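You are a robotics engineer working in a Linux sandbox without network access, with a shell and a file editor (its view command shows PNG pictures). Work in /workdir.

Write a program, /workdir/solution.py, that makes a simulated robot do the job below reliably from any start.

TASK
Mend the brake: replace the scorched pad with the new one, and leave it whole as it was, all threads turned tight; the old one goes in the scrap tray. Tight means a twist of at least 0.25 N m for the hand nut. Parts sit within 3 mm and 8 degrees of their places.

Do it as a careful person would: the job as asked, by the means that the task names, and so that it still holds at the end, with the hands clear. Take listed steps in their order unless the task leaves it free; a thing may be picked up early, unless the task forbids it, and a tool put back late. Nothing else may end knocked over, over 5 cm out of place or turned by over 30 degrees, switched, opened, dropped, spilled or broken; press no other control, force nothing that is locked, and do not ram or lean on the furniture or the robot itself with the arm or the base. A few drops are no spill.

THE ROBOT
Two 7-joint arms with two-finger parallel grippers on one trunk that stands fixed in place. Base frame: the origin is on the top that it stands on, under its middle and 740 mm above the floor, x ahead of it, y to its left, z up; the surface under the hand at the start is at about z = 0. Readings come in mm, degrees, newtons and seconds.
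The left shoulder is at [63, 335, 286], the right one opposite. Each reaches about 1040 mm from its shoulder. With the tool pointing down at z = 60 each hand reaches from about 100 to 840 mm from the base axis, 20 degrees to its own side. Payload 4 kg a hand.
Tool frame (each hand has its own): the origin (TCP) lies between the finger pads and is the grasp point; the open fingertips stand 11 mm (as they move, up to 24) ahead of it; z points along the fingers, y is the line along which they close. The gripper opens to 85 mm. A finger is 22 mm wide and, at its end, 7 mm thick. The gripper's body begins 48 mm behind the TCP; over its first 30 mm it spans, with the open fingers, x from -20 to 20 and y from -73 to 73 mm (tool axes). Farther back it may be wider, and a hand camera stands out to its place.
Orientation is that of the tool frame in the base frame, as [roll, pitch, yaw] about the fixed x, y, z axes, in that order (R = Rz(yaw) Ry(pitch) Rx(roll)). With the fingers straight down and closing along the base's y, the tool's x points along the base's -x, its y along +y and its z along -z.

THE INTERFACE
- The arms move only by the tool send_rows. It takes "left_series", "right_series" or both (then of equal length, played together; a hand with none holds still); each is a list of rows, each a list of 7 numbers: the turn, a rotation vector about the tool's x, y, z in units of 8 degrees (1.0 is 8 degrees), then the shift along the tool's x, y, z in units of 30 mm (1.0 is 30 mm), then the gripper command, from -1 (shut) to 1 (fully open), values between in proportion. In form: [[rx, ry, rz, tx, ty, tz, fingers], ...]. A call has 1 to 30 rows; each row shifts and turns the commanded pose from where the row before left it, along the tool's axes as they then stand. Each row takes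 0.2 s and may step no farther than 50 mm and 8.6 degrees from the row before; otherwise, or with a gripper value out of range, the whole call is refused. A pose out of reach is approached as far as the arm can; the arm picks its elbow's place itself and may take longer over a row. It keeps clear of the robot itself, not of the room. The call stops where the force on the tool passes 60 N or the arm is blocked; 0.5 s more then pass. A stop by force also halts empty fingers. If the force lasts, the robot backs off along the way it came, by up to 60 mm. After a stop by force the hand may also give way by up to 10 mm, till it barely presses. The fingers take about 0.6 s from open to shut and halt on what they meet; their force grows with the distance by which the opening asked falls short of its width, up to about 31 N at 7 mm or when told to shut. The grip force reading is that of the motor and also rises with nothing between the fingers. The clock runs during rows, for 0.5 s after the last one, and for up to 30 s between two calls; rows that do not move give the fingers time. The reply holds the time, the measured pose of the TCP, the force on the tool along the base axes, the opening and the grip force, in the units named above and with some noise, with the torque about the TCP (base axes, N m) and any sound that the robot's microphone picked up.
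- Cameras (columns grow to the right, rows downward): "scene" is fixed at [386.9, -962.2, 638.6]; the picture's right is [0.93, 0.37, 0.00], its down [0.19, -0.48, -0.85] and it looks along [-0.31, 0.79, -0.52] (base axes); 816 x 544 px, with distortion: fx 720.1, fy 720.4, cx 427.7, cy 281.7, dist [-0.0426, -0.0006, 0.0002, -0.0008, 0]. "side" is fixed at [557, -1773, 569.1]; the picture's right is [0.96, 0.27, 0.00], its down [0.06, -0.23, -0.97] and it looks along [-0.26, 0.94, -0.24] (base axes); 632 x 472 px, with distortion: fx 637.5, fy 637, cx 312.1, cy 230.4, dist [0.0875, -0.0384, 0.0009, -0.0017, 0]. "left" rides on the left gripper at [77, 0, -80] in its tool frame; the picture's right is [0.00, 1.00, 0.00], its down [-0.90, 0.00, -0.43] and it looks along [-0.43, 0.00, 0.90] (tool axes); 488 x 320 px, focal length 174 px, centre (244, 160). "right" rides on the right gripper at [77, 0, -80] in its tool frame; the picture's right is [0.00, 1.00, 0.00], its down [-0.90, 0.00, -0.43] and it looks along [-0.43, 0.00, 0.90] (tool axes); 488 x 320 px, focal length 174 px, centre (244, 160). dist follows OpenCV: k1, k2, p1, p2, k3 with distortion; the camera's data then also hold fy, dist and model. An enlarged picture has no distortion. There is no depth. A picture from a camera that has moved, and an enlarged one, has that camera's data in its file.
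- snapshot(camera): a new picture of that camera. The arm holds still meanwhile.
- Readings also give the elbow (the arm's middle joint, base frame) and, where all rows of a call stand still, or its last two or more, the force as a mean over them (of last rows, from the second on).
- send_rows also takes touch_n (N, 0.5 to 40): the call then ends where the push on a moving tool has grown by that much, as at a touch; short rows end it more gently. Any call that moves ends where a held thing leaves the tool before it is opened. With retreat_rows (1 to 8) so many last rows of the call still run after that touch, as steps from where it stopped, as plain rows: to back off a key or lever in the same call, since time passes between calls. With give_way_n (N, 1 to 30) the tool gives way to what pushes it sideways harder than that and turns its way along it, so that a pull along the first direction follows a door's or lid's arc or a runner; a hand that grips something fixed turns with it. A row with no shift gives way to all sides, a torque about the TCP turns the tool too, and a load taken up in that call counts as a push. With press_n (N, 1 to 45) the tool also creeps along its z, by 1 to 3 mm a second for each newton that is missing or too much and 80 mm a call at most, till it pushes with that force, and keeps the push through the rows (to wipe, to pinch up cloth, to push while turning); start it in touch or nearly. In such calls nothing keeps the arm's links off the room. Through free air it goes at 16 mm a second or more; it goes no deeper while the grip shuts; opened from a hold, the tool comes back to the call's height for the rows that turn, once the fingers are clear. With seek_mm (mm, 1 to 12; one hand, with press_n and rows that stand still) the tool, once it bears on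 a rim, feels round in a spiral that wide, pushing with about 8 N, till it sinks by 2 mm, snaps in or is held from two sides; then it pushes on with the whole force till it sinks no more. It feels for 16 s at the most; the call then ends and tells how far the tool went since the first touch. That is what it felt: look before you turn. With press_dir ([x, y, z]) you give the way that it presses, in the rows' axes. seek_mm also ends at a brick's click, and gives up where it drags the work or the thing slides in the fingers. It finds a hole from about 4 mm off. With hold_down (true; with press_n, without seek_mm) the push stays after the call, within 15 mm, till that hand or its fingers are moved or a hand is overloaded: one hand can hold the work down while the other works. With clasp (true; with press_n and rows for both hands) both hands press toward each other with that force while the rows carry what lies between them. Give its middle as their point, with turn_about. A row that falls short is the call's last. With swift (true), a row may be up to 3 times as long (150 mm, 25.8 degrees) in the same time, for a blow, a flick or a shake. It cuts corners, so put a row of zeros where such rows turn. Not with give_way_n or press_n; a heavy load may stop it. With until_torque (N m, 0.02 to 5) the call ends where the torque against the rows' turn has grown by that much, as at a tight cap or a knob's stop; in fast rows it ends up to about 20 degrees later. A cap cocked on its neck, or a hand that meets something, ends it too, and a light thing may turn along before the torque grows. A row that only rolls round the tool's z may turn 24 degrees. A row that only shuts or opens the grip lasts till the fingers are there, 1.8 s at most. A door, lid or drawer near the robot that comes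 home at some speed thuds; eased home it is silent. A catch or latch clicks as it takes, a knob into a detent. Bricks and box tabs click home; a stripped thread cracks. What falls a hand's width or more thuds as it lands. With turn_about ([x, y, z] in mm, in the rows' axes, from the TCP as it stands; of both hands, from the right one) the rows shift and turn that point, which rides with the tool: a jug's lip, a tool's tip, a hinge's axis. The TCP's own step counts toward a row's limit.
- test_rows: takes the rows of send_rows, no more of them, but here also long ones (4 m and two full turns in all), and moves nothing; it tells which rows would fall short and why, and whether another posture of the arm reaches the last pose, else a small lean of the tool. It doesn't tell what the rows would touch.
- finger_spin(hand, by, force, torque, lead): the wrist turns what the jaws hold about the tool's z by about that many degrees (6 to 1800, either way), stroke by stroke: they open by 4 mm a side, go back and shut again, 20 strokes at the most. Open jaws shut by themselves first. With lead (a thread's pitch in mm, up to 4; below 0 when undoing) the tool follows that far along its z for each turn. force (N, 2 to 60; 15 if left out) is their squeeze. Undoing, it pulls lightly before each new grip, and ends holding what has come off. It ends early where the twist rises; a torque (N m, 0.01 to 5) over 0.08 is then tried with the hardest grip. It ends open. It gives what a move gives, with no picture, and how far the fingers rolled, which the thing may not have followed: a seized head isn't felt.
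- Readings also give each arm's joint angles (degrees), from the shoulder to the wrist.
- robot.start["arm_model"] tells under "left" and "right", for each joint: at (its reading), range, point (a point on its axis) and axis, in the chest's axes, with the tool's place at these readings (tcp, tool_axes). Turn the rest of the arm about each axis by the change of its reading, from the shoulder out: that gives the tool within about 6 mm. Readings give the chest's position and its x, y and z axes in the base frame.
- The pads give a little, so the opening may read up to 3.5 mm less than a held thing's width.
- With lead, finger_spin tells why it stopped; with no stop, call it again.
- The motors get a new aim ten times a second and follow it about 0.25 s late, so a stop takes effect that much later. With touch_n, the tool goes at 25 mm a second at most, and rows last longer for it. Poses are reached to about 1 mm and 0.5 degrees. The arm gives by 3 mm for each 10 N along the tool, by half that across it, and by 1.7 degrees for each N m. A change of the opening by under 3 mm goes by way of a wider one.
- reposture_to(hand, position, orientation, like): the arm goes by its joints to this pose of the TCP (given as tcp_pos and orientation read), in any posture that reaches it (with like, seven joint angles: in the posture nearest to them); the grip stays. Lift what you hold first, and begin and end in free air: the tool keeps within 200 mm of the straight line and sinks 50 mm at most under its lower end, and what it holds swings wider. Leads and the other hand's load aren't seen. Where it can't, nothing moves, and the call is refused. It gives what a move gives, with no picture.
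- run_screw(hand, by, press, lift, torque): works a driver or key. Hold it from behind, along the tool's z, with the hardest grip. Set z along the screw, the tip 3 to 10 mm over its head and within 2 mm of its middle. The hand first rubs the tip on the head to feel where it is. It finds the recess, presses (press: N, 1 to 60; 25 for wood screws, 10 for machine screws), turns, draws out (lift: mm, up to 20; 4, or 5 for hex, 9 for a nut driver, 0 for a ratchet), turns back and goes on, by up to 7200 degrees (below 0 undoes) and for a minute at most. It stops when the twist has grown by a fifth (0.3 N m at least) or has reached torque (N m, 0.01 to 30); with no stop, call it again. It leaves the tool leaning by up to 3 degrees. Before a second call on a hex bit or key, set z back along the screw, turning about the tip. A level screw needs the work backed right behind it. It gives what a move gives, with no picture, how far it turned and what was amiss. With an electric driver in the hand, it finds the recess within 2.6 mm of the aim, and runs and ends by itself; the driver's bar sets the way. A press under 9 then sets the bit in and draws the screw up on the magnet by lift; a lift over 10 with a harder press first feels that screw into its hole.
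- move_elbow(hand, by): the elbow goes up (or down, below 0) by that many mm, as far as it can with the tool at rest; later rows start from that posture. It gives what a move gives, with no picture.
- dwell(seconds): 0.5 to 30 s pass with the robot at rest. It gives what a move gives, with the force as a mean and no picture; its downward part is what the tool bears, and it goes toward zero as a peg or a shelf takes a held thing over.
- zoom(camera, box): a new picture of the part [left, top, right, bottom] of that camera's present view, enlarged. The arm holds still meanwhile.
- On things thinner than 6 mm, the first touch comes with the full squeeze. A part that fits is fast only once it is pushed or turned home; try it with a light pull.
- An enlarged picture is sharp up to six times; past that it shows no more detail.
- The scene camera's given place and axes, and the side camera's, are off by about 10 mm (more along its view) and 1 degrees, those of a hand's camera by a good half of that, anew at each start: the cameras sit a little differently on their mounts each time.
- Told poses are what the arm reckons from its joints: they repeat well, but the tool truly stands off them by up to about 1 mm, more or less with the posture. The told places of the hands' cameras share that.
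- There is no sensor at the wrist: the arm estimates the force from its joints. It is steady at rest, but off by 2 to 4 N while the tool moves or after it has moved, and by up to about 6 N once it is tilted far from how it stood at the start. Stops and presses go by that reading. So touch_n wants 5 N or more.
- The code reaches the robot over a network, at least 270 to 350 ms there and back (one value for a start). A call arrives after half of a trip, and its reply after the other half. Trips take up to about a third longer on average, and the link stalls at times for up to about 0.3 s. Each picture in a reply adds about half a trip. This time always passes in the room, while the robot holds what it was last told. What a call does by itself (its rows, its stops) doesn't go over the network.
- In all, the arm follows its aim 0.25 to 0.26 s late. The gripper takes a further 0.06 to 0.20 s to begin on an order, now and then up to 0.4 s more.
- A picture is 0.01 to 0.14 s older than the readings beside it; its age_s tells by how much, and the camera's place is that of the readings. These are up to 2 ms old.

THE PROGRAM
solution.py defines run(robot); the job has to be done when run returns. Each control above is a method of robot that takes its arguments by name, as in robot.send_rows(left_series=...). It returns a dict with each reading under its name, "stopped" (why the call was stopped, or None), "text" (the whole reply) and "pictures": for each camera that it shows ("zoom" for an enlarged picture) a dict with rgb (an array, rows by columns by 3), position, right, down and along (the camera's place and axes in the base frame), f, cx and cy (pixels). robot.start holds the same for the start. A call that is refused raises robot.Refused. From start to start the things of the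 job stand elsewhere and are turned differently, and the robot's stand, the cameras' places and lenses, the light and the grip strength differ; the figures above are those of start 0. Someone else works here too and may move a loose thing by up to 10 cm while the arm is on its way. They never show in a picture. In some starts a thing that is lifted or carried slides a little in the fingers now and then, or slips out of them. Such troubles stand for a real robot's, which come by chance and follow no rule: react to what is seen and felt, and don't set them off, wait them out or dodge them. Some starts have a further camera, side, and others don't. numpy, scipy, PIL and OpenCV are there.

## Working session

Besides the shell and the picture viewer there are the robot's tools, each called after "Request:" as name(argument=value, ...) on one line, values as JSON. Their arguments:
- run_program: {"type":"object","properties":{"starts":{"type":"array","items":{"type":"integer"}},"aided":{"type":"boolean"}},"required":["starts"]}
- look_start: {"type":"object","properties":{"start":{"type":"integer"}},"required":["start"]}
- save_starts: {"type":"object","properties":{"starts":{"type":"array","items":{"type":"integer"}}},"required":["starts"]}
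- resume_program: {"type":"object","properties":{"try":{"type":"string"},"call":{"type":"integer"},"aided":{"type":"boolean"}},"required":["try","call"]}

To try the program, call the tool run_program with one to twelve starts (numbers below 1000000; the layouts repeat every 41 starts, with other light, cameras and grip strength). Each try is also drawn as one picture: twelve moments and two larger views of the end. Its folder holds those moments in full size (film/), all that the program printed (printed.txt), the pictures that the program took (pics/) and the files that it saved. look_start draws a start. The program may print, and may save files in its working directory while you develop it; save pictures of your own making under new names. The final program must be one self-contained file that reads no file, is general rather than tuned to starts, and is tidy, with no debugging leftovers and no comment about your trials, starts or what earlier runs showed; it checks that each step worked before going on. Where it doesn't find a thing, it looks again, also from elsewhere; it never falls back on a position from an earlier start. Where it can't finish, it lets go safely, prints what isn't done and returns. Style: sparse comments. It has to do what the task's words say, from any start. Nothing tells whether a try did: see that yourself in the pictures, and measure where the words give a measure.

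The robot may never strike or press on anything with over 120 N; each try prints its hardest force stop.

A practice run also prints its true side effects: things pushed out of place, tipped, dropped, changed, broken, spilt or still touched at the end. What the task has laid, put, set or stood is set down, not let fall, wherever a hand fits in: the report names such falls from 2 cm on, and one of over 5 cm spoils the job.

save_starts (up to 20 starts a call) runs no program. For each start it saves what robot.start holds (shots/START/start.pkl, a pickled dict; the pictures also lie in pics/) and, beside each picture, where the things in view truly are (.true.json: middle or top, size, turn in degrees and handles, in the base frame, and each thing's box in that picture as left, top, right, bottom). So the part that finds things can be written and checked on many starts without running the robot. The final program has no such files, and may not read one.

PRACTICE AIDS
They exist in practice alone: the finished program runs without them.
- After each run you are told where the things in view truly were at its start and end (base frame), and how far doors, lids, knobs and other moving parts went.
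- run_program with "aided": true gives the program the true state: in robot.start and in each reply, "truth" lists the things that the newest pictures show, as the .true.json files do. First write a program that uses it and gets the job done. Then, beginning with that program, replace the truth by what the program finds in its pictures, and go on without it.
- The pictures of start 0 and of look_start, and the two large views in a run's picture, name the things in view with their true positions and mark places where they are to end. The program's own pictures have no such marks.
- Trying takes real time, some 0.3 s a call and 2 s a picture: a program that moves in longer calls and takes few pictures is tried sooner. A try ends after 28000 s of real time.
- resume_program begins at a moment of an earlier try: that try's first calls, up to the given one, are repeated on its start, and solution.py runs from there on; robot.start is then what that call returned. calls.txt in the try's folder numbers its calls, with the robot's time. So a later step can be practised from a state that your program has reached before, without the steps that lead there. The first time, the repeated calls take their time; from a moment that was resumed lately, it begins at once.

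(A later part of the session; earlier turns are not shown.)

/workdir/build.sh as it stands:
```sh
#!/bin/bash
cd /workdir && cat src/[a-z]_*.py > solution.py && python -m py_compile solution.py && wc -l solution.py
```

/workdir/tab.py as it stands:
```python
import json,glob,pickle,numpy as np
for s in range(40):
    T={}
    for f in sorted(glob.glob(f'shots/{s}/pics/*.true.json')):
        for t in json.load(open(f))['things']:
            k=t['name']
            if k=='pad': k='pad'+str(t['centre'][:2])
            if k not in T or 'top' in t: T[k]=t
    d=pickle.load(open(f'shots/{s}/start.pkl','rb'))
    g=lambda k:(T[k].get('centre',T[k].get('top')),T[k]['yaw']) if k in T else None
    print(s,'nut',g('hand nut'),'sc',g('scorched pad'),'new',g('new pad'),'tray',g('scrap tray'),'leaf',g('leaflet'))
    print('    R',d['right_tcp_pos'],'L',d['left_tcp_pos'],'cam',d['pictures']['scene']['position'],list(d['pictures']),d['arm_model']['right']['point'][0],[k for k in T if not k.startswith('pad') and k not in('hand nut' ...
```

```bash
cd /workdir && cat src/e_job.py src/z_dev.py
```

```text
# ---------------------------------------------------------------- the job

HOVER = 38.0
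ABOVE_SHAFT = 119.0
THREAD_START = 102.0
TIGHT = 0.6
TRIES = 4
LEANS = np.array([0.0, -6, 6, -12, 12, -18, 18, -25, 25])


class Job:
    def __init__(self, robot):
        self.robot, self.room = robot, Room()
        readings = dict(robot.start)
        left, right = self.arms = [Arm(robot, readings, self.room, name) for name in ("left", "right")]
        left.other, right.other = right, left
        self.main = None
        self.pocket = self.pocket_grasp = self.reserved = None
        self.spin = dict.fromkeys(STACK, 0.0)
        self.laid = {}

    def repeat(self, step, *args):
        for attempt in range(1, TRIES + 1):
            try:
                return step(*args)
            except Trouble as trouble:
                print(f"{trouble} (attempt {attempt} of {TRIES})")
                if attempt == TRIES:
                    raise

    @property
    def stud(self):
        return at(self.room.brake)

    # ---- looking

    def fixed_views(self):
        names = [name for name in ("scene", "side") if name in self.robot.start["pictures"]]
        return [View(self.robot.snapshot(camera=name)["pictures"][name]) for name in names]

    def overlook(self, arm, spot, used=()):
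        """Brings the hand's camera high over a bench place, away from the places `used` before."""
        dx, dy, heading = grid(span(300, 60), span(300, 60), HEADINGS[::2]).T
        goals = np.c_[spot[0] + dx, spot[1] + dy, 0 * dx + 300, heading, 0 * dx]
        eye = goals[:, :3] + tool_axes(heading, 0 * dx) @ HAND_CAMERA
        sight = at(spot, 25) + np.linspace(0.1, 0.9, 12)[:, None] * (eye - at(spot, 25))[:, None]
        blocked = np.min([to_mast(sight), arm.other.to_arm(sight), self.room.gap(sight) + 10]
                         + [to_shoulder(sight, shoulder) for shoulder in self.room.shoulders], (0, 2)) < 5
        cost = (0.3 * norm((goals[:, :3] - 70 * level(heading) - at(spot))[:, :2]) + 150 * blocked
                + 0.1 * norm(goals[:, :3] - arm.pose()[:3]))
        for place in used:
            cost += np.maximum(160 - norm(eye - place), 0)
        return arm.approach(goals, cost) is not None

    def survey(self):
        room, pictures = self.room, self.robot.start["pictures"]
        views = [View(pictures[name]) for name in ("scene", "side") if name in pictures]
        views += [arm.view(pictures[arm.name]) for arm in self.arms]
        for arm in self.arms:
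            _, y, _, heading, _ = arm.pose()
            arm.send(arm.rows_to(np.array([250, np.clip(y, -500, 500), 380, heading, 0])))
            arm.calibrate()
        views += [arm.look() for arm in self.arms] + self.fixed_views()
        found = vote(views, brake_look)
        if not found:
            raise Trouble("the brake is not in sight")
        near = found[0]
        self.main = max(self.arms, key=lambda arm: norm(arm.shoulder[:2] - near))
        self.main.other.stand_aside([near])
        close = self.look_round(near)
        views += close + self.fixed_views()
        brake, met = max((align(view, WHOLE_BRAKE, at(near), 45, 5, np.arange(0.0, 90, 7.5)) for view in close),
                         key=lambda result: result[1])
        note("brake", near, brake, met)
        if met < 0.4:
            raise Trouble("the brake is not where it seemed to be")
        room.leaflet = find_leaflet(views, brake)
        brake[2] += 90 * np.round(wrap(room.leaflet[2] - brake[2]) / 90)
        room.brake = brake
        for view in views:
            view.hide(in_base(LEAFLET_SOLID, room.leaflet))
        self.find_tray(views)
        room.surveyed = True
        self.find(NEW_PAD, views)

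    def look_round(self, spot):
        arm, views = self.main, []
        out = bearing(spot - arm.shoulder[:2])
        side = np.sign(arm.polar(arm.pose())[3])
        for twist in side * np.array([115, 0, -115]):
            back, across, turn = grid(np.arange(0.0, 220, 40), span(80, 40), span(30, 10)).T
            tcp = at(spot, 305) - back[:, None] * level(out) + across[:, None] * level(out + 90)
            if arm.approach(np.c_[tcp, out + twist + turn, 0 * turn], 0.3 * np.hypot(back, across) + abs(turn)) is not None:
                views.append(arm.look())
        if not views:
            raise Trouble("no hand gets over the brake")
        return views

    def find_tray(self, views):
        used = []
        for _ in range(TRIES):
            for near in vote(views, tray_look, count=2):
                results = [align(view, TRAY, at(near), 24, 4, np.arange(0.0, 180, 5)) for view in views
                           if not view.fixed and view.shown("red", at(near) + patch(30, 20))[0] > 0.5]
                tray, met = max(results, key=lambda result: result[1], default=(None, 0))
                note("tray", near, tray, met)
                if met > 0.5:
                    self.room.tray = tray
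                    return
            self.overlook(self.main, (vote(views, tray_look) or [self.stud])[0], used)
            views = views + [self.bench_view(self.main)]
            used.append(views[-1].eye)
        raise Trouble("the scrap tray is not in sight")

    def bench_view(self, arm):
        view = arm.look()
        view.hide(in_base(LEAFLET_SOLID, self.room.leaflet))
        return view

    def find(self, part, views=()):
        """Searches the bench for a part."""
        room, views, used = self.room, list(views), []
        last = room.loose.pop(part, self.stud)

        def likely(spots):
            apart = norm(spots - last)
            return (room.gap(spots + 20 * UP) > 0) * (np.exp(-apart / 300) if part is not NEW_PAD else 1)

        for attempt in range(TRIES):
            if attempt or not views:
                self.overlook(self.main, last, used)
                views = views[-3:] + [self.bench_view(self.main)] + self.fixed_views()
                used.append(views[-1].eye)
            for near in vote(views, part_look(part), likely, 2):
                self.overlook(self.main, near, used if attempt else ())
                seen = measure_standing(self.main.look(at(near, 10), 50 + part.radius), part, near, 40)
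                if seen is not None:
                    room.loose[part] = at(seen)
                    return
        raise Trouble(f"the {part.name} is not to be found")

    def sight(self, arm, part, spot, half=12.0):
        """Measures a part from close above; None if it does not stand within `half` of the spot."""
        view = arm.look(spot + part.height / 2 * UP, part.radius + half + 8)
        seen = measure_standing(view, part, spot, half, spot[2])
        return None if seen is None else at(seen, spot[2])

    # ---- picking up and setting down

    def pick(self, arm, part, leans):
        """Takes a part from the bench; False if the arm cannot get at it."""
        room = self.room
        for _ in range(TRIES):
            spot = room.loose[part]
            goals = grasps(part, spot, np.r_[HEADINGS, self.laid.get(part, 0.0)], leans)
            cost = 2 * abs(goals[:, 4]) + (0.2 * abs(wrap(goals[:, 3] - self.laid[part])) if part in self.laid else 0)
            goal = arm.approach(goals, cost, HOVER, [part], part.width + 18)
            if goal is None:
                return False
            seen = self.sight(arm, part, spot)
            if seen is None:
                seen = measure_standing(self.bench_view(arm), part, spot, 112)
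                if seen is None:
                    self.find(part)
                else:
                    room.loose[part] = at(seen)
                continue
            room.loose[part] = seen
            if norm(seen - spot) > 8:
                continue
            goal[:3] += seen - spot
            arm.line(raised(goal, HOVER - 12))
            if arm.feel_down(goal) and arm.pose()[2] > goal[2] + 3:
                arm.line(raised(goal, HOVER))
                continue
            try:
                arm.shut(part, seen)
            except Trouble:
                arm.line(raised(goal, HOVER))
                continue
            del room.loose[part]
            self.spin[part] = self.spin.get(part, 0.0) - goal[3]
            record(arm, "gripped")
            arm.rise(HOVER)
            return True
        raise Trouble(f"the {part.name} could not be gripped")

    def set_down(self, arm, spots, cost):
        part = arm.hold.part
        goals = arm.hold.poses(spots, HEADINGS)
        goal = arm.go(goals, np.repeat(cost, len(HEADINGS)), HOVER, [part], None)
        record(arm, "before set down")
        arm.feel_down(raised(goal, -8), 7)
        spot = arm.underside()
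        if spot[2] > 12:
            arm.line(raised(goal, HOVER))
            raise Trouble(f"something is in the way of the {part.name}")
        arm.open(part.width + 18)
        self.room.loose[part], self.laid[part] = at(spot), goal[3]
        self.spin[part] = self.spin.get(part, 0.0) + goal[3]
        arm.line(raised(goal, HOVER))
        seen = self.sight(arm, part, at(spot))
        if seen is not None:
            self.room.loose[part] = seen
        else:
            self.find(part)

    def parking(self, arm, part, lean=0.0):
        """Free spots where the arm can grip the part again, with their costs."""
        spots, cost = self.room.free_spots(part)
        order = np.argsort(cost)
        good = []
        for some in np.array_split(order, len(order) // 60 + 1):
            spare = arm.spare(grasps(part, spots[some], HEADINGS[::2], [lean]), HOVER, [part], part.width + 18)
            spare = spare.reshape(len(some), -1).max(1)
            good += [(i, cost[i] + 2 * max(20 - s, 0)) for i, s in zip(some, spare) if s > 5]
            if len(good) > 60:
                break
        if not good:
            raise Trouble(f"there is no room for the {part.name}")
        index, cost = zip(*sorted(good, key=lambda pair: pair[1])[:60])
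        return spots[list(index)], np.array(cost)

    # ---- the nut

    def centre_on_nut(self):
        arm = self.main
        low, high = self.swing()
        goals = grasps(NUT, self.stud + NUT.seat * UP, np.linspace(low, high, 10), [0.0])
        arm.go(goals, 0.5 * (goals[:, 3] - low), 45, (), NUT.width + 16)
        seen = self.sight(arm, NUT, self.stud + NUT.seat * UP, 8)
        brake, met = align(arm.look(self.stud + 40 * UP, 105), WHOLE_BRAKE, self.room.brake, 4, 2)
        note("centre", self.room.brake, seen, brake, met)
        if seen is None:
            raise Trouble("the hand nut is not in sight")
        self.room.brake[:2] = seen[:2]

    def swing(self):
        """The headings between which the hand can turn the nut."""
        arm = self.main
        headings = bearing(self.stud - arm.shoulder) + np.arange(-150.0, 151, 5)
        spare = arm.spare(grasps(NUT, self.stud + NUT.seat * UP, headings, [0.0]), 45, ["brake", "shaft"], NUT.width + 16)
        for count in range(37, 8, -2):
            worst = np.lib.stride_tricks.sliding_window_view(spare, count).min(1)
            merit = np.minimum(worst, 25) - 0.1 * abs(np.arange(len(worst)) - len(worst) / 2)
            if worst.max() > (8 if count > 19 else 2):
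                first = np.where(worst > 2, merit, -99).argmax()
                return headings[first], headings[first + count - 1]
        raise Trouble("there is no room to turn the nut")

    def nut_pose(self, height, heading):
        return grasps(NUT, self.stud + height * UP, [heading], [0.0])[0]

    def return_stroke(self, height, heading):
        """Opens the fingers and turns them back to the heading, round the nut at this height."""
        arm = self.main
        middle = bearing(self.stud - arm.shoulder)
        now = arm.pose(arm.aim)[3]
        arm.hold, arm.opening = None, NUT.width + 14
        rows = [arm.row()] + arm.rows_to(self.nut_pose(height, now))
        arm.send(rows + arm.rows_round(wrap(heading - middle) - wrap(now - middle), 0.0))

    def stroke(self, heading, push=0.0, pull=0.0, **options):
        """Grips the nut and turns it to the heading; gives how far it turned, and how the call ended."""
        arm = self.main
        middle = bearing(self.stud - arm.shoulder)
        before = wrap(arm.pose(arm.aim)[3] - middle)
        angle = wrap(heading - middle) - before
        arm.opening = SHUT
        rows = [arm.row()] + [arm.row(shift=(0, 0, push))] * bool(push) + arm.rows_round(angle, PITCH * angle / 360)
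        if pull:
            rows += [arm.row(shift=(0, 0, -push - pull))] + [arm.row()] * 3
        ended = arm.send(rows, **options)
        if abs(arm.read("gripper_width") - NUT.width) > 4:
            raise Trouble("the fingers missed the hand nut")
        return wrap(arm.pose()[3] - middle) - before, ended

    def follows_pull(self, height, pull):
        return self.main.pose()[2] - self.nut_pose(height, 0)[2] > 0.55 * pull

    def unscrew(self):
        arm, height, pull = self.main, NUT.seat, 6.0
        self.centre_on_nut()
        low, high = self.swing()
        goal = self.nut_pose(height, arm.pose(arm.aim)[3])
        arm.line(raised(goal, 28))
        arm.feel_down(goal)
        while height < THREAD_START + 4:
            self.return_stroke(height, low)
            angle, ended = self.stroke(high, pull=pull)
            if angle < 20:
                raise Trouble("the hand cannot turn the nut")
            height += PITCH * angle / 360
            if ended:
                high = low + angle - 8
            elif self.follows_pull(height, pull):
                arm.note_hold(NUT, at(arm.pose(), height + arm.pose()[2] - self.nut_pose(height, 0)[2]))
                return
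        raise Trouble("the nut does not come off")

    def screw_on(self):
        arm, pull = self.main, 6.0
        low, high = self.swing()
        goals = arm.hold.poses(self.stud + THREAD_START * UP, np.linspace(low + 40, high, 8))
        goal = arm.go(goals, high - goals[:, 3], ABOVE_SHAFT - THREAD_START, ["brake", "shaft"])
        record(arm, "before nut")
        arm.feel_down(raised(goal, -6), 7)
        note("nut touch", arm.underside())
        if arm.underside()[2] > THREAD_START + 1.2:
            arm.seek(4)
            note("nut seek", arm.underside())
        start = arm.pose()[2]
        angle, _ = self.stroke(low, push=4.0, pull=pull)
        note("nut first", angle, arm.pose()[2] - start)
        if arm.pose()[2] - start > 0.4 * pull:
            arm.rise(ABOVE_SHAFT - arm.underside()[2])
            raise Trouble("the nut has not caught the thread")
        self.room.stack.append(NUT)
        height = THREAD_START + PITCH * angle / 360
        while height > NUT.seat - 3:
            self.return_stroke(height, high)
            angle, ended = self.stroke(low, until_torque=0.4)
            height += PITCH * angle / 360
            if ended == "touch" and height < NUT.seat + 2:
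                break
            if ended == "short":
                low = high + angle + 8
        note("nut down", height)
        self.return_stroke(NUT.seat, (low + high) / 2)

    def tighten(self):
        arm = self.main
        for _ in range(TRIES):
            reply = self.robot.finger_spin(hand=arm.name, by=540, force=40, torque=TIGHT, lead=PITCH)
            arm.readings.update(reply)
            arm.aim, arm.opening = arm.tool(), float(arm.read("gripper_width"))
            if "rose to the torque" in (reply["stopped"] or ""):
                arm.rise(45)
                return
        raise Trouble("the nut does not get tight")

    # ---- taking apart

    def take_off(self, part):
        arm, room = self.main, self.room
        if part in room.stack:
            seat = self.stud + part.seat * UP
            if part is NUT:
                self.unscrew()
            else:
                goals = grasps(part, seat, HEADINGS, [0.0])
                goal = arm.go(goals, 0.0, ABOVE_SHAFT - part.seat - part.tips, ["brake", "shaft"], part.width + 16)
                arm.line(raised(goal, part.height + 4))
                arm.feel_down(goal)
                arm.shut(part, seat)
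                self.spin[part] = -goal[3]
            room.stack.remove(part)
            room.loose.pop(part, None)
            record(arm, "gripped")
            arm.rise(ABOVE_SHAFT - arm.underside()[2])
        if arm.hold:
            self.set_down(arm, *self.parking(arm, part))
        else:
            self.find(part)

    def look_in_brake(self):
        """A view of the open brake, and the places of its six pads."""
        arm = self.main
        goals = np.c_[np.tile(self.stud + 165 * UP, (len(HEADINGS), 1)), HEADINGS, 0 * HEADINGS]
        goals[:, :3] -= 25 * level(HEADINGS)
        arm.go(goals)
        view = arm.look(self.stud + 35 * UP, 85)
        place, met = align(view, OPEN_BRAKE, self.stud, 2, 2, np.arange(0.0, 60, 3))
        note("open brake", place, met)
        if met < 0.4:
            raise Trouble("the pads are not in sight")
        return view, in_base(POCKETS, [*self.stud[:2], place[2]]) + NEW_PAD.seat * UP

    def pocket_headings(self):
        out = bearing(self.pocket - self.stud)
        return np.r_[out + span(6, 6), out + 180 + span(6, 6)]

    def take_old_pad(self):
        arm = self.main
        view, pockets = self.look_in_brake()
        sound, seen = view.shown("orange", pockets[:, None] + patch(9, NEW_PAD.height))
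        dark = view.shown("black", pockets[:, None] + patch(9, NEW_PAD.height))[0]
        note("pads", sound, dark, seen)
        if (dark - sound).max() < 0.3:
            raise Trouble("no scorched pad is in sight")
        self.pocket = pockets[(dark - sound).argmax()]
        goals = grasps(OLD_PAD, self.pocket, self.pocket_headings(), LEANS[abs(LEANS) < 15])
        askew = abs(wrap(2 * (goals[:, 3] - bearing(self.pocket - self.stud)))) / 2
        goal = arm.go(goals, 1.5 * abs(goals[:, 4]) + 2 * askew, 32, ["brake"], OLD_PAD.width + 10)
        seen = self.sight(arm, OLD_PAD, self.pocket, 5)
        note("old pad", self.pocket, seen)
        if seen is not None and norm(seen - self.pocket) < 3:
            goal[:3] += seen - self.pocket
            self.pocket = seen
        arm.line(raised(goal, 20))
        if arm.feel_down(goal) and arm.pose()[2] > goal[2] + 4:
            arm.line(raised(goal, 32))
            raise Trouble("the fingers do not get round the scorched pad")
        arm.shut(OLD_PAD, self.pocket)
        self.pocket_grasp = goal
        record(arm, "gripped")
        arm.rise(32)

    def scrap(self):
        arm, room = self.main, self.room
        if self.pocket_grasp is None:
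            self.take_old_pad()
        elif not arm.hold:
            self.find(OLD_PAD)
            if not self.pick(arm, OLD_PAD, LEANS):
                raise Trouble("the scorched pad is out of reach")
        for _ in range(TRIES):
            tray = room.tray
            spots = in_base(np.c_[grid(span(24, 12), span(12, 12)), np.zeros(15)], tray) + TRAY_FLOOR * UP
            tilts = np.array([0.0, -8, 8, -16, 16, 22, 28, 34, 40])
            goals = arm.hold.poses(spots, HEADINGS, arm.hold.lean + tilts)
            tilt = abs(goals[:, 4] - arm.hold.lean)
            goals[:, 2] += OLD_PAD.radius * np.sin(np.radians(tilt))
            cost = 1.5 * tilt + 0.6 * np.repeat(norm(spots - at(tray, TRAY_FLOOR)), len(HEADINGS) * len(tilts))
            goal = arm.go(goals, cost, 75, ["tray"])
            self.find_tray([self.bench_view(arm)])
            if norm(room.tray[:2] - tray[:2]) < 12 and abs(wrap(2 * (room.tray[2] - tray[2]))) < 30:
                break
        goal[:2] += room.tray[:2] - tray[:2]
        record(arm, "before tray")
        arm.line(raised(goal, 40))
        arm.feel_down(raised(goal, -8), 7)
        spot = arm.underside()
        if arm.pose()[2] > goal[2] + 12:
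            arm.line(raised(goal, 75))
            raise Trouble("the scorched pad has not reached the tray's floor")
        arm.open(OLD_PAD.width + 12)
        arm.line(raised(goal, 60), 15)
        seen = self.sight(arm, OLD_PAD, at(spot, TRAY_FLOOR), 24)
        note("in tray", spot, seen)

    # ---- putting together

    def fetch_new_pad(self, lean):
        """Brings the new pad to where the main arm can grip it with this lean."""
        main, helper = self.main, self.main.other
        spots, cost = self.parking(main, NEW_PAD, lean)
        if self.pick(main, NEW_PAD, LEANS):
            self.set_down(main, spots, cost)
            return
        main.stand_aside([self.room.loose[NEW_PAD], spots[0]])
        if not self.pick(helper, NEW_PAD, LEANS):
            raise Trouble("the new pad is out of reach")
        self.set_down(helper, spots, cost)
        helper.stand_aside([self.stud, self.room.loose[NEW_PAD]])

    def fit_new_pad(self):
        arm, lean = self.main, self.pocket_grasp[4]
        if not arm.hold:
            if NEW_PAD not in self.room.loose:
                self.find(NEW_PAD)
            if not self.pick(arm, NEW_PAD, [lean]):
                self.fetch_new_pad(lean)
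                if not self.pick(arm, NEW_PAD, [lean]):
                    raise Trouble("the new pad is out of reach")
        goals = arm.hold.poses(self.pocket, self.pocket_headings())
        goal = arm.go(goals, abs(wrap(goals[:, 3] - self.pocket_grasp[3])), 32, ["brake"])
        record(arm, "before pocket")
        arm.line(raised(goal, 18))
        arm.feel_down(raised(goal, -5), 7)
        note("pad touch", arm.underside())
        if arm.underside()[2] > NEW_PAD.seat + 2:
            arm.seek()
            note("pad seek", arm.underside())
        if arm.underside()[2] > NEW_PAD.seat + 5:
            arm.rise(25)
            raise Trouble("the new pad has not gone into its pocket")
        arm.open(NEW_PAD.width + 10)
        arm.rise(32)
        seen = self.sight(arm, NEW_PAD, self.pocket, 5)
        note("pad seated", self.pocket, seen)

    def put_on(self, part):
        arm = self.main
        if not arm.hold and not self.pick(arm, part, [0.0]):
            raise Trouble(f"the {part.name} is out of reach")
        if part is NUT:
            self.screw_on()
            return
        seat = self.stud + part.seat * UP
        goals = arm.hold.poses(seat, np.r_[HEADINGS, -self.spin[part]])
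        cost = 0.5 * abs(wrap(goals[:, 3] + self.spin[part]))
        goal = arm.go(goals, cost, ABOVE_SHAFT - part.seat, ["brake", "shaft"])
        record(arm, "before shaft")
        arm.feel_down(raised(goal, -6), 10)
        note("ring touch", arm.underside())
        if arm.underside()[2] > part.seat + 5:
            arm.seek(7)
            arm.feel_down(np.r_[arm.pose(arm.aim)[:2], raised(goal, -6)[2:]], 10)
            note("ring seek", arm.underside())
        if arm.underside()[2] > part.seat + 7:
            arm.rise(ABOVE_SHAFT - arm.underside()[2])
            raise Trouble(f"the {part.name} does not go down the shaft")
        arm.open(part.width + 16)
        self.room.stack.append(part)
        arm.line(raised(goal, ABOVE_SHAFT - part.seat))
        seen = self.sight(arm, part, seat, 5)
        note("seated", seat, seen)

    def check_brake(self):
        seen = self.sight(self.main, NUT, self.stud + NUT.seat * UP, 5)
        note("final", self.stud, seen)

    def steps(self):
        yield "find the things", self.survey
        self.room.loose[PLATE] = self.parking(self.main, PLATE)[0][0]
        for part in STACK[::-1]:
            yield f"take off the {part.name}", self.take_off, part
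        yield "put the scorched pad in the tray", self.scrap
        yield "fit the new pad", self.fit_new_pad
        for part in STACK:
            yield f"put back the {part.name}", self.put_on, part
        yield "tighten the nut", self.tighten
        yield "check the brake", self.check_brake
        self.main.rise(40)


def run(robot):
    job = Job(robot)
    for name, step, *args in job.steps():
        note("STEP", name)
        try:
            job.repeat(step, *args)
        except (Trouble, robot.Refused) as trouble:
            print(f"Not done: {name}, and what follows it ({trouble}).")
            return
    print("The brake is mended.")


# ======== development only
import time as _time, traceback as _tb, pickle as _pickle
np.set_printoptions(precision=1, suppress=True, linewidth=220)
_S = {"clock": 0, "n": 0, "truth": {}, "rec": []}


def _fmt(a):
    return "%.2f" % a if isinstance(a, (float, np.floating)) else str(a)


def note(*a):
    print("[%d %.0f]" % (_S["n"], _S["clock"]), *map(_fmt, a), flush=True)


def record(arm, tag):
    part = arm.hold.part
    pic = arm.picture(arm.underside() + part.height / 2 * UP, part.radius + 14 if part is not PLATE else 40)
    t = _S["truth"].get(part.name)
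    note("rec", tag, part.name, "w", arm.read("gripper_width"), "under", arm.underside(), "truth", t and (t["centre"], t["foot_top_z"], t["tilt"]))
    _S["rec"].append(dict(tag=tag, part=part.name, pic={**pic, "rgb": np.asarray(pic["rgb"], np.uint8)}, shift=arm.shift, mount=arm.mount,
                          w=float(arm.read("gripper_width")), offset=arm.hold.offset, lean=arm.hold.lean, truth=t, n=_S["n"]))


class _Spy:
    def __init__(self, robot):
        self._r, self.start, self.Refused = robot, robot.start, robot.Refused

    def __getattr__(self, name):
        def call(**kw):
            r = getattr(self._r, name)(**kw)
            _S["n"] += 1
            _S["clock"] = r.get("clock", _S["clock"])
            for t in r.get("truth", []):
                if "centre" in t:
                    _S["truth"][t["name"]] = t
            if name == "test_rows":
                if "fall short" in r["text"]:
                    note("   test:", r["text"][:170])
            elif name not in ("zoom", "snapshot"):
                h = kw.get("hand") or ("left" if "left_series" in kw else "right")
                extra = [l[:150] for l in r["text"].split("\n") if not l.startswith(("left_", "right_", "chest", "clock")) and "joints allow" not in l]
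                opts = {k: v for k, v in kw.items() if not k.endswith("series") and k not in ("hand", "press_dir")}
                note("  ", name[:4], h[0], len(kw.get(h + "_series", [])), opts or "", r[h + "_tcp_pos"], np.array(r[h + "_orientation"]), "F", r[h + "_contact_force"],
                     "Tz", r[h + "_torque"][2], "w", r[h + "_gripper_width"], "q3", r[h + "_joint angles"][2], extra or "")
            return r
        return call


_run = run


def run(robot):
    try:
        _run(_Spy(robot))
    except Exception:
        print(_tb.format_exc())
    if _S["rec"]:
        _pickle.dump(_S["rec"], open("rec.pkl", "wb"))
```

```bash
cd /workdir && ./build.sh && python tab.py 2>/dev/null | head -50
```

```text
1571 solution.py
0 nut ([106.0, -177.0, 102.0], -45.0) sc ([95.0, -219.0, 32.0], -45.0) new ([150.0, -355.0, 10.0], 147.0) tray ([259.0, -286.0, 4.0], -175.0) leaf ([323.0, -2.0, 133.0], -39.0)
    R [395.3, -486.5, 394.9] L [543.4, -2.7, 312.6] cam [ 386.9 -962.2  638.6] ['scene', 'right', 'left', 'side'] [60.0, -330.0, -128.3] [] [120.0, 120.0, 21.0] [42.0, 41.0, 18.0]
1 nut ([212.0, -283.0, 102.0], -45.0) sc ([201.0, -325.0, 32.0], -45.0) new ([446.0, -549.0, 10.0], -177.0) tray ([343.0, -363.0, 4.0], 52.0) leaf ([412.0, -86.0, 133.0], -30.0)
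    R [383.4, -500.2, 330.6] L [459.7, -8.6, 368.1] cam [  619.6 -1049.8   624.3] ['scene', 'right', 'left', 'side'] [60.0, -330.0, -128.3] [] [120.0, 120.0, 21.0] [42.0, 41.0, 18.0]
2 nut ([150.0, 50.0, 102.0], -90.0) sc ([112.0, 28.0, 32.0], -90.0) new ([183.0, -79.0, 10.0], -158.0) tray ([210.0, -250.0, 4.0], -90.0) leaf ([476.0, -12.0, 133.0], -102.0)
    R [495.8, -224.4, 297.0] L [446.4, 111.1, 293.0] cam [-697.4 -862.2 1212. ] ['scene', 'right', 'left', 'side'] [60.0, -330.0, -128.3] [] [120.0, 120.0, 21.0] [42.0, 41.0, 18.0]
3 nut ([50.0, -150.0, 102.0], 90.0) sc ([88.0, -128.0, 32.0], 90.0) new ([188.0, -91.0, 10.0], 75.0) tray ([167.0, 112.0, 4.0], 65.0) leaf None
    R [413.0, -521.3, 372.3] L [536.6, -86.2, 266.1] cam [1023.2  476.   845.4] ['scene', 'right', 'left', 'side'] [60.0, -330.0, -128.3] [] [120.0, 120.0, 21.0] [42.0, 41.0, 18.0]
4 nut ([212.0, -283.0, 102.0], -45.0) sc ([201.0, -325.0, 32.0], -45.0) new ([368.0, -346.0, 10.0], 86.0) tray ([467.0, -453.0, 4.0], -45.0) leaf ([381.0, -88.0, 133.0], -29.0)
    R [405.4, -465.7, 389.1] L [458.1, -40.5, 368.7] cam [  812.  -1198.6   764.9] ['scene', 'right', 'left', 'side'] [60.0, -330.0, -128.3] [] [120.0, 120.0, 21.0] [42.0, 41.0, 18.0]
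5 nut ([212.0, -283.0, 102.0], -45.0) sc ([201.0, -325.0, 32.0], -45.0) new ([270.0, -402.0, 10.0], 105.0) tray ([370.0, -511.0, 4.0], 14.0) leaf ([340.0, -122.0, 133.0], -36.0)
    R [434.7, -572.7, 337.2] L [541.9, -40.6, 309.6] cam [ 38.8 335.8 663. ] ['scene', 'right', 'left', 'side'] [60.0, -330.0, -128.3] [] [120.0, 120.0, 21.0] [42.0, 41.0, 18.0]
6 nut ([212.0, -283.0, 102.0], -45.0) sc ([201.0, -325.0, 32.0], -45.0) new ([275.0, -480.0, 10.0], 177.0) tray ([467.0, -453.0, 4.0], -45.0) leaf ([358.0, -115.0, 133.0], -43.0)
    R [489.9, -535.9, 323.9] L [458.2, -33.2, 360.2] cam [ 365.  -948.1  785.5] ['scene', 'right', 'left', 'side'] [60.0, -330.0, -128.3] [] [120.0, 120.0, 21.0] [42.0, 41.0, 18.0]
7 nut ([212.0, 283.0, 102.0], -135.0) sc None new ([363.0, 327.0, 10.0], 89.0) tray ([131.0, 120.0, 4.0], 85.0) leaf ([466.0, 93.0, 133.0], -148.0)
    R [368.4, 72.9, 394.9] L [378.1, 391.3, 334.1] cam [438.8 863.8 691.1] ['scene', 'right', 'left', 'side'] [60.0, -330.0, -128.3] [] [120.0, 120.0, 21.0] [42.0, 41.0, 18.0]
8 nut ([150.0, 50.0, 102.0], -90.0) sc ([112.0, 28.0, 32.0], -90.0) new ([3.0, -109.0, 10.0], 116.0) tray ([113.0, -116.0, 4.0], -173.0) leaf ([490.0, 19.0, 133.0], -85.0)
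    R [340.3, -161.5, 394.9] L [341.2, 158.3, 383.2] cam [-538.2 -969.4  453.7] ['scene', 'right', 'left', 'side'] [60.0, -330.0, -128.3] [] [120.0, 120.0, 21.0] [42.0, 41.0, 18.0]
9 nut ([212.0, -283.0, 102.0], -45.0) sc ([201.0, -325.0, 32.0], -45.0) new ([316.0, -453.0, 10.0], -156.0) tray ([467.0, -453.0, 4.0], -45.0) leaf ([395.0, -35.0, 133.0], -29.0)
    R [450.1, -521.4, 310.3] L [543.2, -15.1, 313.3] cam [ 990.9 -551.7  650. ] ['scene', 'right', 'left', 'side'] [60.0, -330.0, -128.3] [] [120.0, 120.0, 21.0] [42.0, 41.0, 18.0]
10 nut ([150.0, -150.0, 102.0], -90.0) sc None new ([30.0, -153.0, 10.0], 12.0) tray ([210.0, -450.0, 4.0], -90.0) leaf ([405.0, -279.0, 133.0], -86.0)
    R [425.8, -440.5, 360.0] L [538.5, -71.4, 292.2] cam [-528.6  920.6 1056.6] ['scene', 'right', 'left', 'side'] [60.0, -330.0, -128.3] [] [120.0, 120.0, 21.0] [42.0, 41.0, 18.0]
11 nut ([177.0, -248.0, 102.0], -45.0) sc ([165.0, -290.0, 32.0], -45.0) new ([176.0, -457.0, 10.0], 138.0) tray ([308.0, -368.0, 4.0], 25.0) leaf ([421.0, -115.0, 133.0], -57.0)
    R [453.1, -474.7, 382.2] L [543.3, -14.6, 317.0] cam [  203.9 -1174.2   363.3] ['scene', 'right', 'left', 'side'] [60.0, -330.0, -128.3] [] [120.0, 120.0, 21.0] [42.0, 41.0, 18.0]
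12 nut ([150.0, 150.0, 102.0], -90.0) sc ([112.0, 128.0, 32.0], -90.0) new ([227.0, 22.0, 10.0], -146.0) tray ([210.0, -150.0, 4.0], -90.0) leaf ([476.0, 195.0, 133.0], -77.0)
    R [372.8, 43.9, 352.2] L [417.1, 467.9, 362.4] cam [-733.9  731.7  809. ] ['scene', 'right', 'left', 'side'] [60.0, -330.0, -128.3] [] [120.0, 120.0, 21.0] [42.0, 41.0, 18.0]
13 nut ([212.0, -283.0, 102.0], -45.0) sc ([201.0, -325.0, 32.0], -45.0) new ([256.0, -526.0, 10.0], 86.0) tray ([467.0, -453.0, 4.0], -45.0) leaf ([389.0, -47.0, 133.0], -44.0)
    R [407.8, -426.6, 327.5] L [458.6, -39.8, 365.6] cam [ 258.4 -976.1  781.2] ['scene', 'right', 'left', 'side'] [60.0, -330.0, -128.3] [] [120.0, 120.0, 21.0] [42.0, 41.0, 18.0]
14 nut ([212.0, -283.0, 102.0], -45.0) sc ([201.0, -325.0, 32.0], -45.0) new ([392.0, -369.0, 10.0], -156.0) tray ([225.0, -486.0, 4.0], -32.0) leaf ([435.0, -176.0, 133.0], -42.0)
    R [472.1, -562.7, 288.1] L [453.9, -73.3, 357.1] cam [  470.4 -1106.3   638.4] ['scene', 'right', 'left', 'side'] [60.0, -330.0, -128.3] [] [120.0, 120.0, 21.0] [42.0, 41.0, 18.0]
15 nut ([141.0, -212.0, 102.0], -45.0) sc ([130.0, -255.0, 32.0], -45.0) new ([275.0, -437.0, 10.0], -116.0) tray ([396.0, -382.0, 4.0], -45.0) leaf ([294.0, 62.0, 133.0], -43.0)
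    R [374.2, -502.9, 375.3] L [452.8, -80.3, 336.5] cam [  396.4 -1216.8   866.5] ['scene', 'right', 'left', 'side'] [60.0, -330.0, -128.3] [] [120.0, 120.0, 21.0] [42.0, 41.0, 18.0]
16 nut ([150.0, 150.0, 102.0], -90.0) sc None new ([118.0, 23.0, 10.0], 167.0) tray ([210.0, -150.0, 4.0], -90.0) leaf ([499.0, 121.0, 133.0], -98.0)
    R [374.2, 42.8, 342.6] L [425.9, 607.1, 333.6] cam [ 468.3 -549.9  676.7] ['scene', 'right', 'left', 'side'] [60.0, -330.0, -128.3] [] [120.0, 120.0, 21.0] [42.0, 41.0, 18.0]
17 nut ([100.0, -200.0, 102.0], 90.0) sc ([138.0, -178.0, 32.0], 90.0) new ([234.0, -37.0, 10.0], 59.0) tray ([134.0, 35.0, 4.0], -103.0) leaf None
    R [389.7, -494.8, 351.8] L [459.7, -9.7, 396.5] cam [-96.  -12.2 788.7] ['scene', 'right', 'left', 'side'] [60.0, -330.0, -128.3] [] [120.0, 120.0, 21.0] [42.0, 41.0, 18.0]
18 nut ([212.0, -283.0, 102.0], -45.0) sc ([201.0, -325.0, 32.0], -45.0) new ([229.0, -540.0, 10.0], -142.0) tray ([381.0, -381.0, 4.0], 155.0) leaf ([527.0, -160.0, 133.0], -36.0)
    R [346.0, -522.7, 392.0] L [459.3, -19.5, 396.5] cam [  479.2 -1337.3   951.2] ['scene', 'right', 'left', 'side'] [60.0, -330.0, -128.3] [] [120.0, 120.0, 21.0] [42.0, 41.0, 18.0]
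19 nut ([150.0, -50.0, 102.0], -90.0) sc None new ([46.0, -190.0, 10.0], 178.0) tray ([205.0, -235.0, 4.0], 10.0) leaf ([466.0, -34.0, 133.0], -100.0)
    R [454.2, -469.3, 303.5] L [458.9, -30.6, 378.1] cam [-292.   460.9  663.6] ['scene', 'right', 'left', 'side'] [60.0, -330.0, -128.3] [] [120.0, 120.0, 21.0] [42.0, 41.0, 18.0]
20 nut ([50.0, -150.0, 102.0], 90.0) sc ([88.0, -128.0, 32.0], 90.0) new ([173.0, -124.0, 10.0], -169.0) tray ([156.0, 20.0, 4.0], -133.0) leaf None
    R [430.2, -617.3, 290.7] L [452.3, -85.2, 311.2] cam [645.8 668.2 855.8] ['scene', 'right', 'left', 'side'] [60.0, -330.0, -128.3] [] [120.0, 120.0, 21.0] [42.0, 41.0, 18.0]
21 nut ([71.0, -141.0, 102.0], -45.0) sc ([59.0, -184.0, 32.0], -45.0) new ([174.0, -279.0, 10.0], 152.0) tray ([325.0, -311.0, 4.0], -45.0) leaf ([242.0, 40.0, 133.0], -44.0)
    R [410.1, -474.9, 327.7] L [456.5, -56.3, 395.9] cam [ 324.4 -772.5  796.8] ['scene', 'right', 'left', 'side'] [60.0, -330.0, -128.3] [] [120.0, 120.0, 21.0] [42.0, 41.0, 18.0]
22 nut ([212.0, -283.0, 102.0], -45.0) sc ([201.0, -325.0, 32.0], -45.0) new ([247.0, -542.0, 10.0], -160.0) tray ([375.0, -381.0, 4.0], 8.0) leaf ([456.0, -79.0, 133.0], -60.0)
    R [472.7, -610.8, 299.8] L [455.5, -62.5, 395.4] cam [   14.2 -1431.5   812.2] ['scene', 'right', 'left', 'side'] [60.0, -330.0, -128.3] [] [120.0, 120.0, 21.0] [42.0, 41.0, 18.0]
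23 nut ([212.0, -283.0, 102.0], -45.0) sc ([201.0, -325.0, 32.0], -45.0) new ([291.0, -422.0, 10.0], 164.0) tray ([467.0, -453.0, 4.0], -45.0) leaf ([448.0, -113.0, 133.0], -52.0)
    R [343.3, -524.6, 377.5] L [453.5, -75.6, 348.4] cam [ 225.3 -921.7  746.8] ['scene', 'right', 'left', 'side'] [60.0, -330.0, -128.3] [] [120.0, 120.0, 21.0] [42.0, 41.0, 18.0]
24 nut ([141.0, -212.0, 102.0], -45.0) sc ([130.0, -255.0, 32.0], -45.0) new ([244.0, -306.0, 10.0], -99.0) tray ([240.0, -459.0, 4.0], 130.0) leaf ([388.0, -108.0, 133.0], -42.0)
    R [398.8, -571.0, 335.7] L [543.4, -12.0, 312.2] cam [  361.  -1295.9   870.7] ['scene', 'right', 'left', 'side'] [60.0, -330.0, -128.3] [] [120.0, 120.0, 21.0] [42.0, 41.0, 18.0]
```

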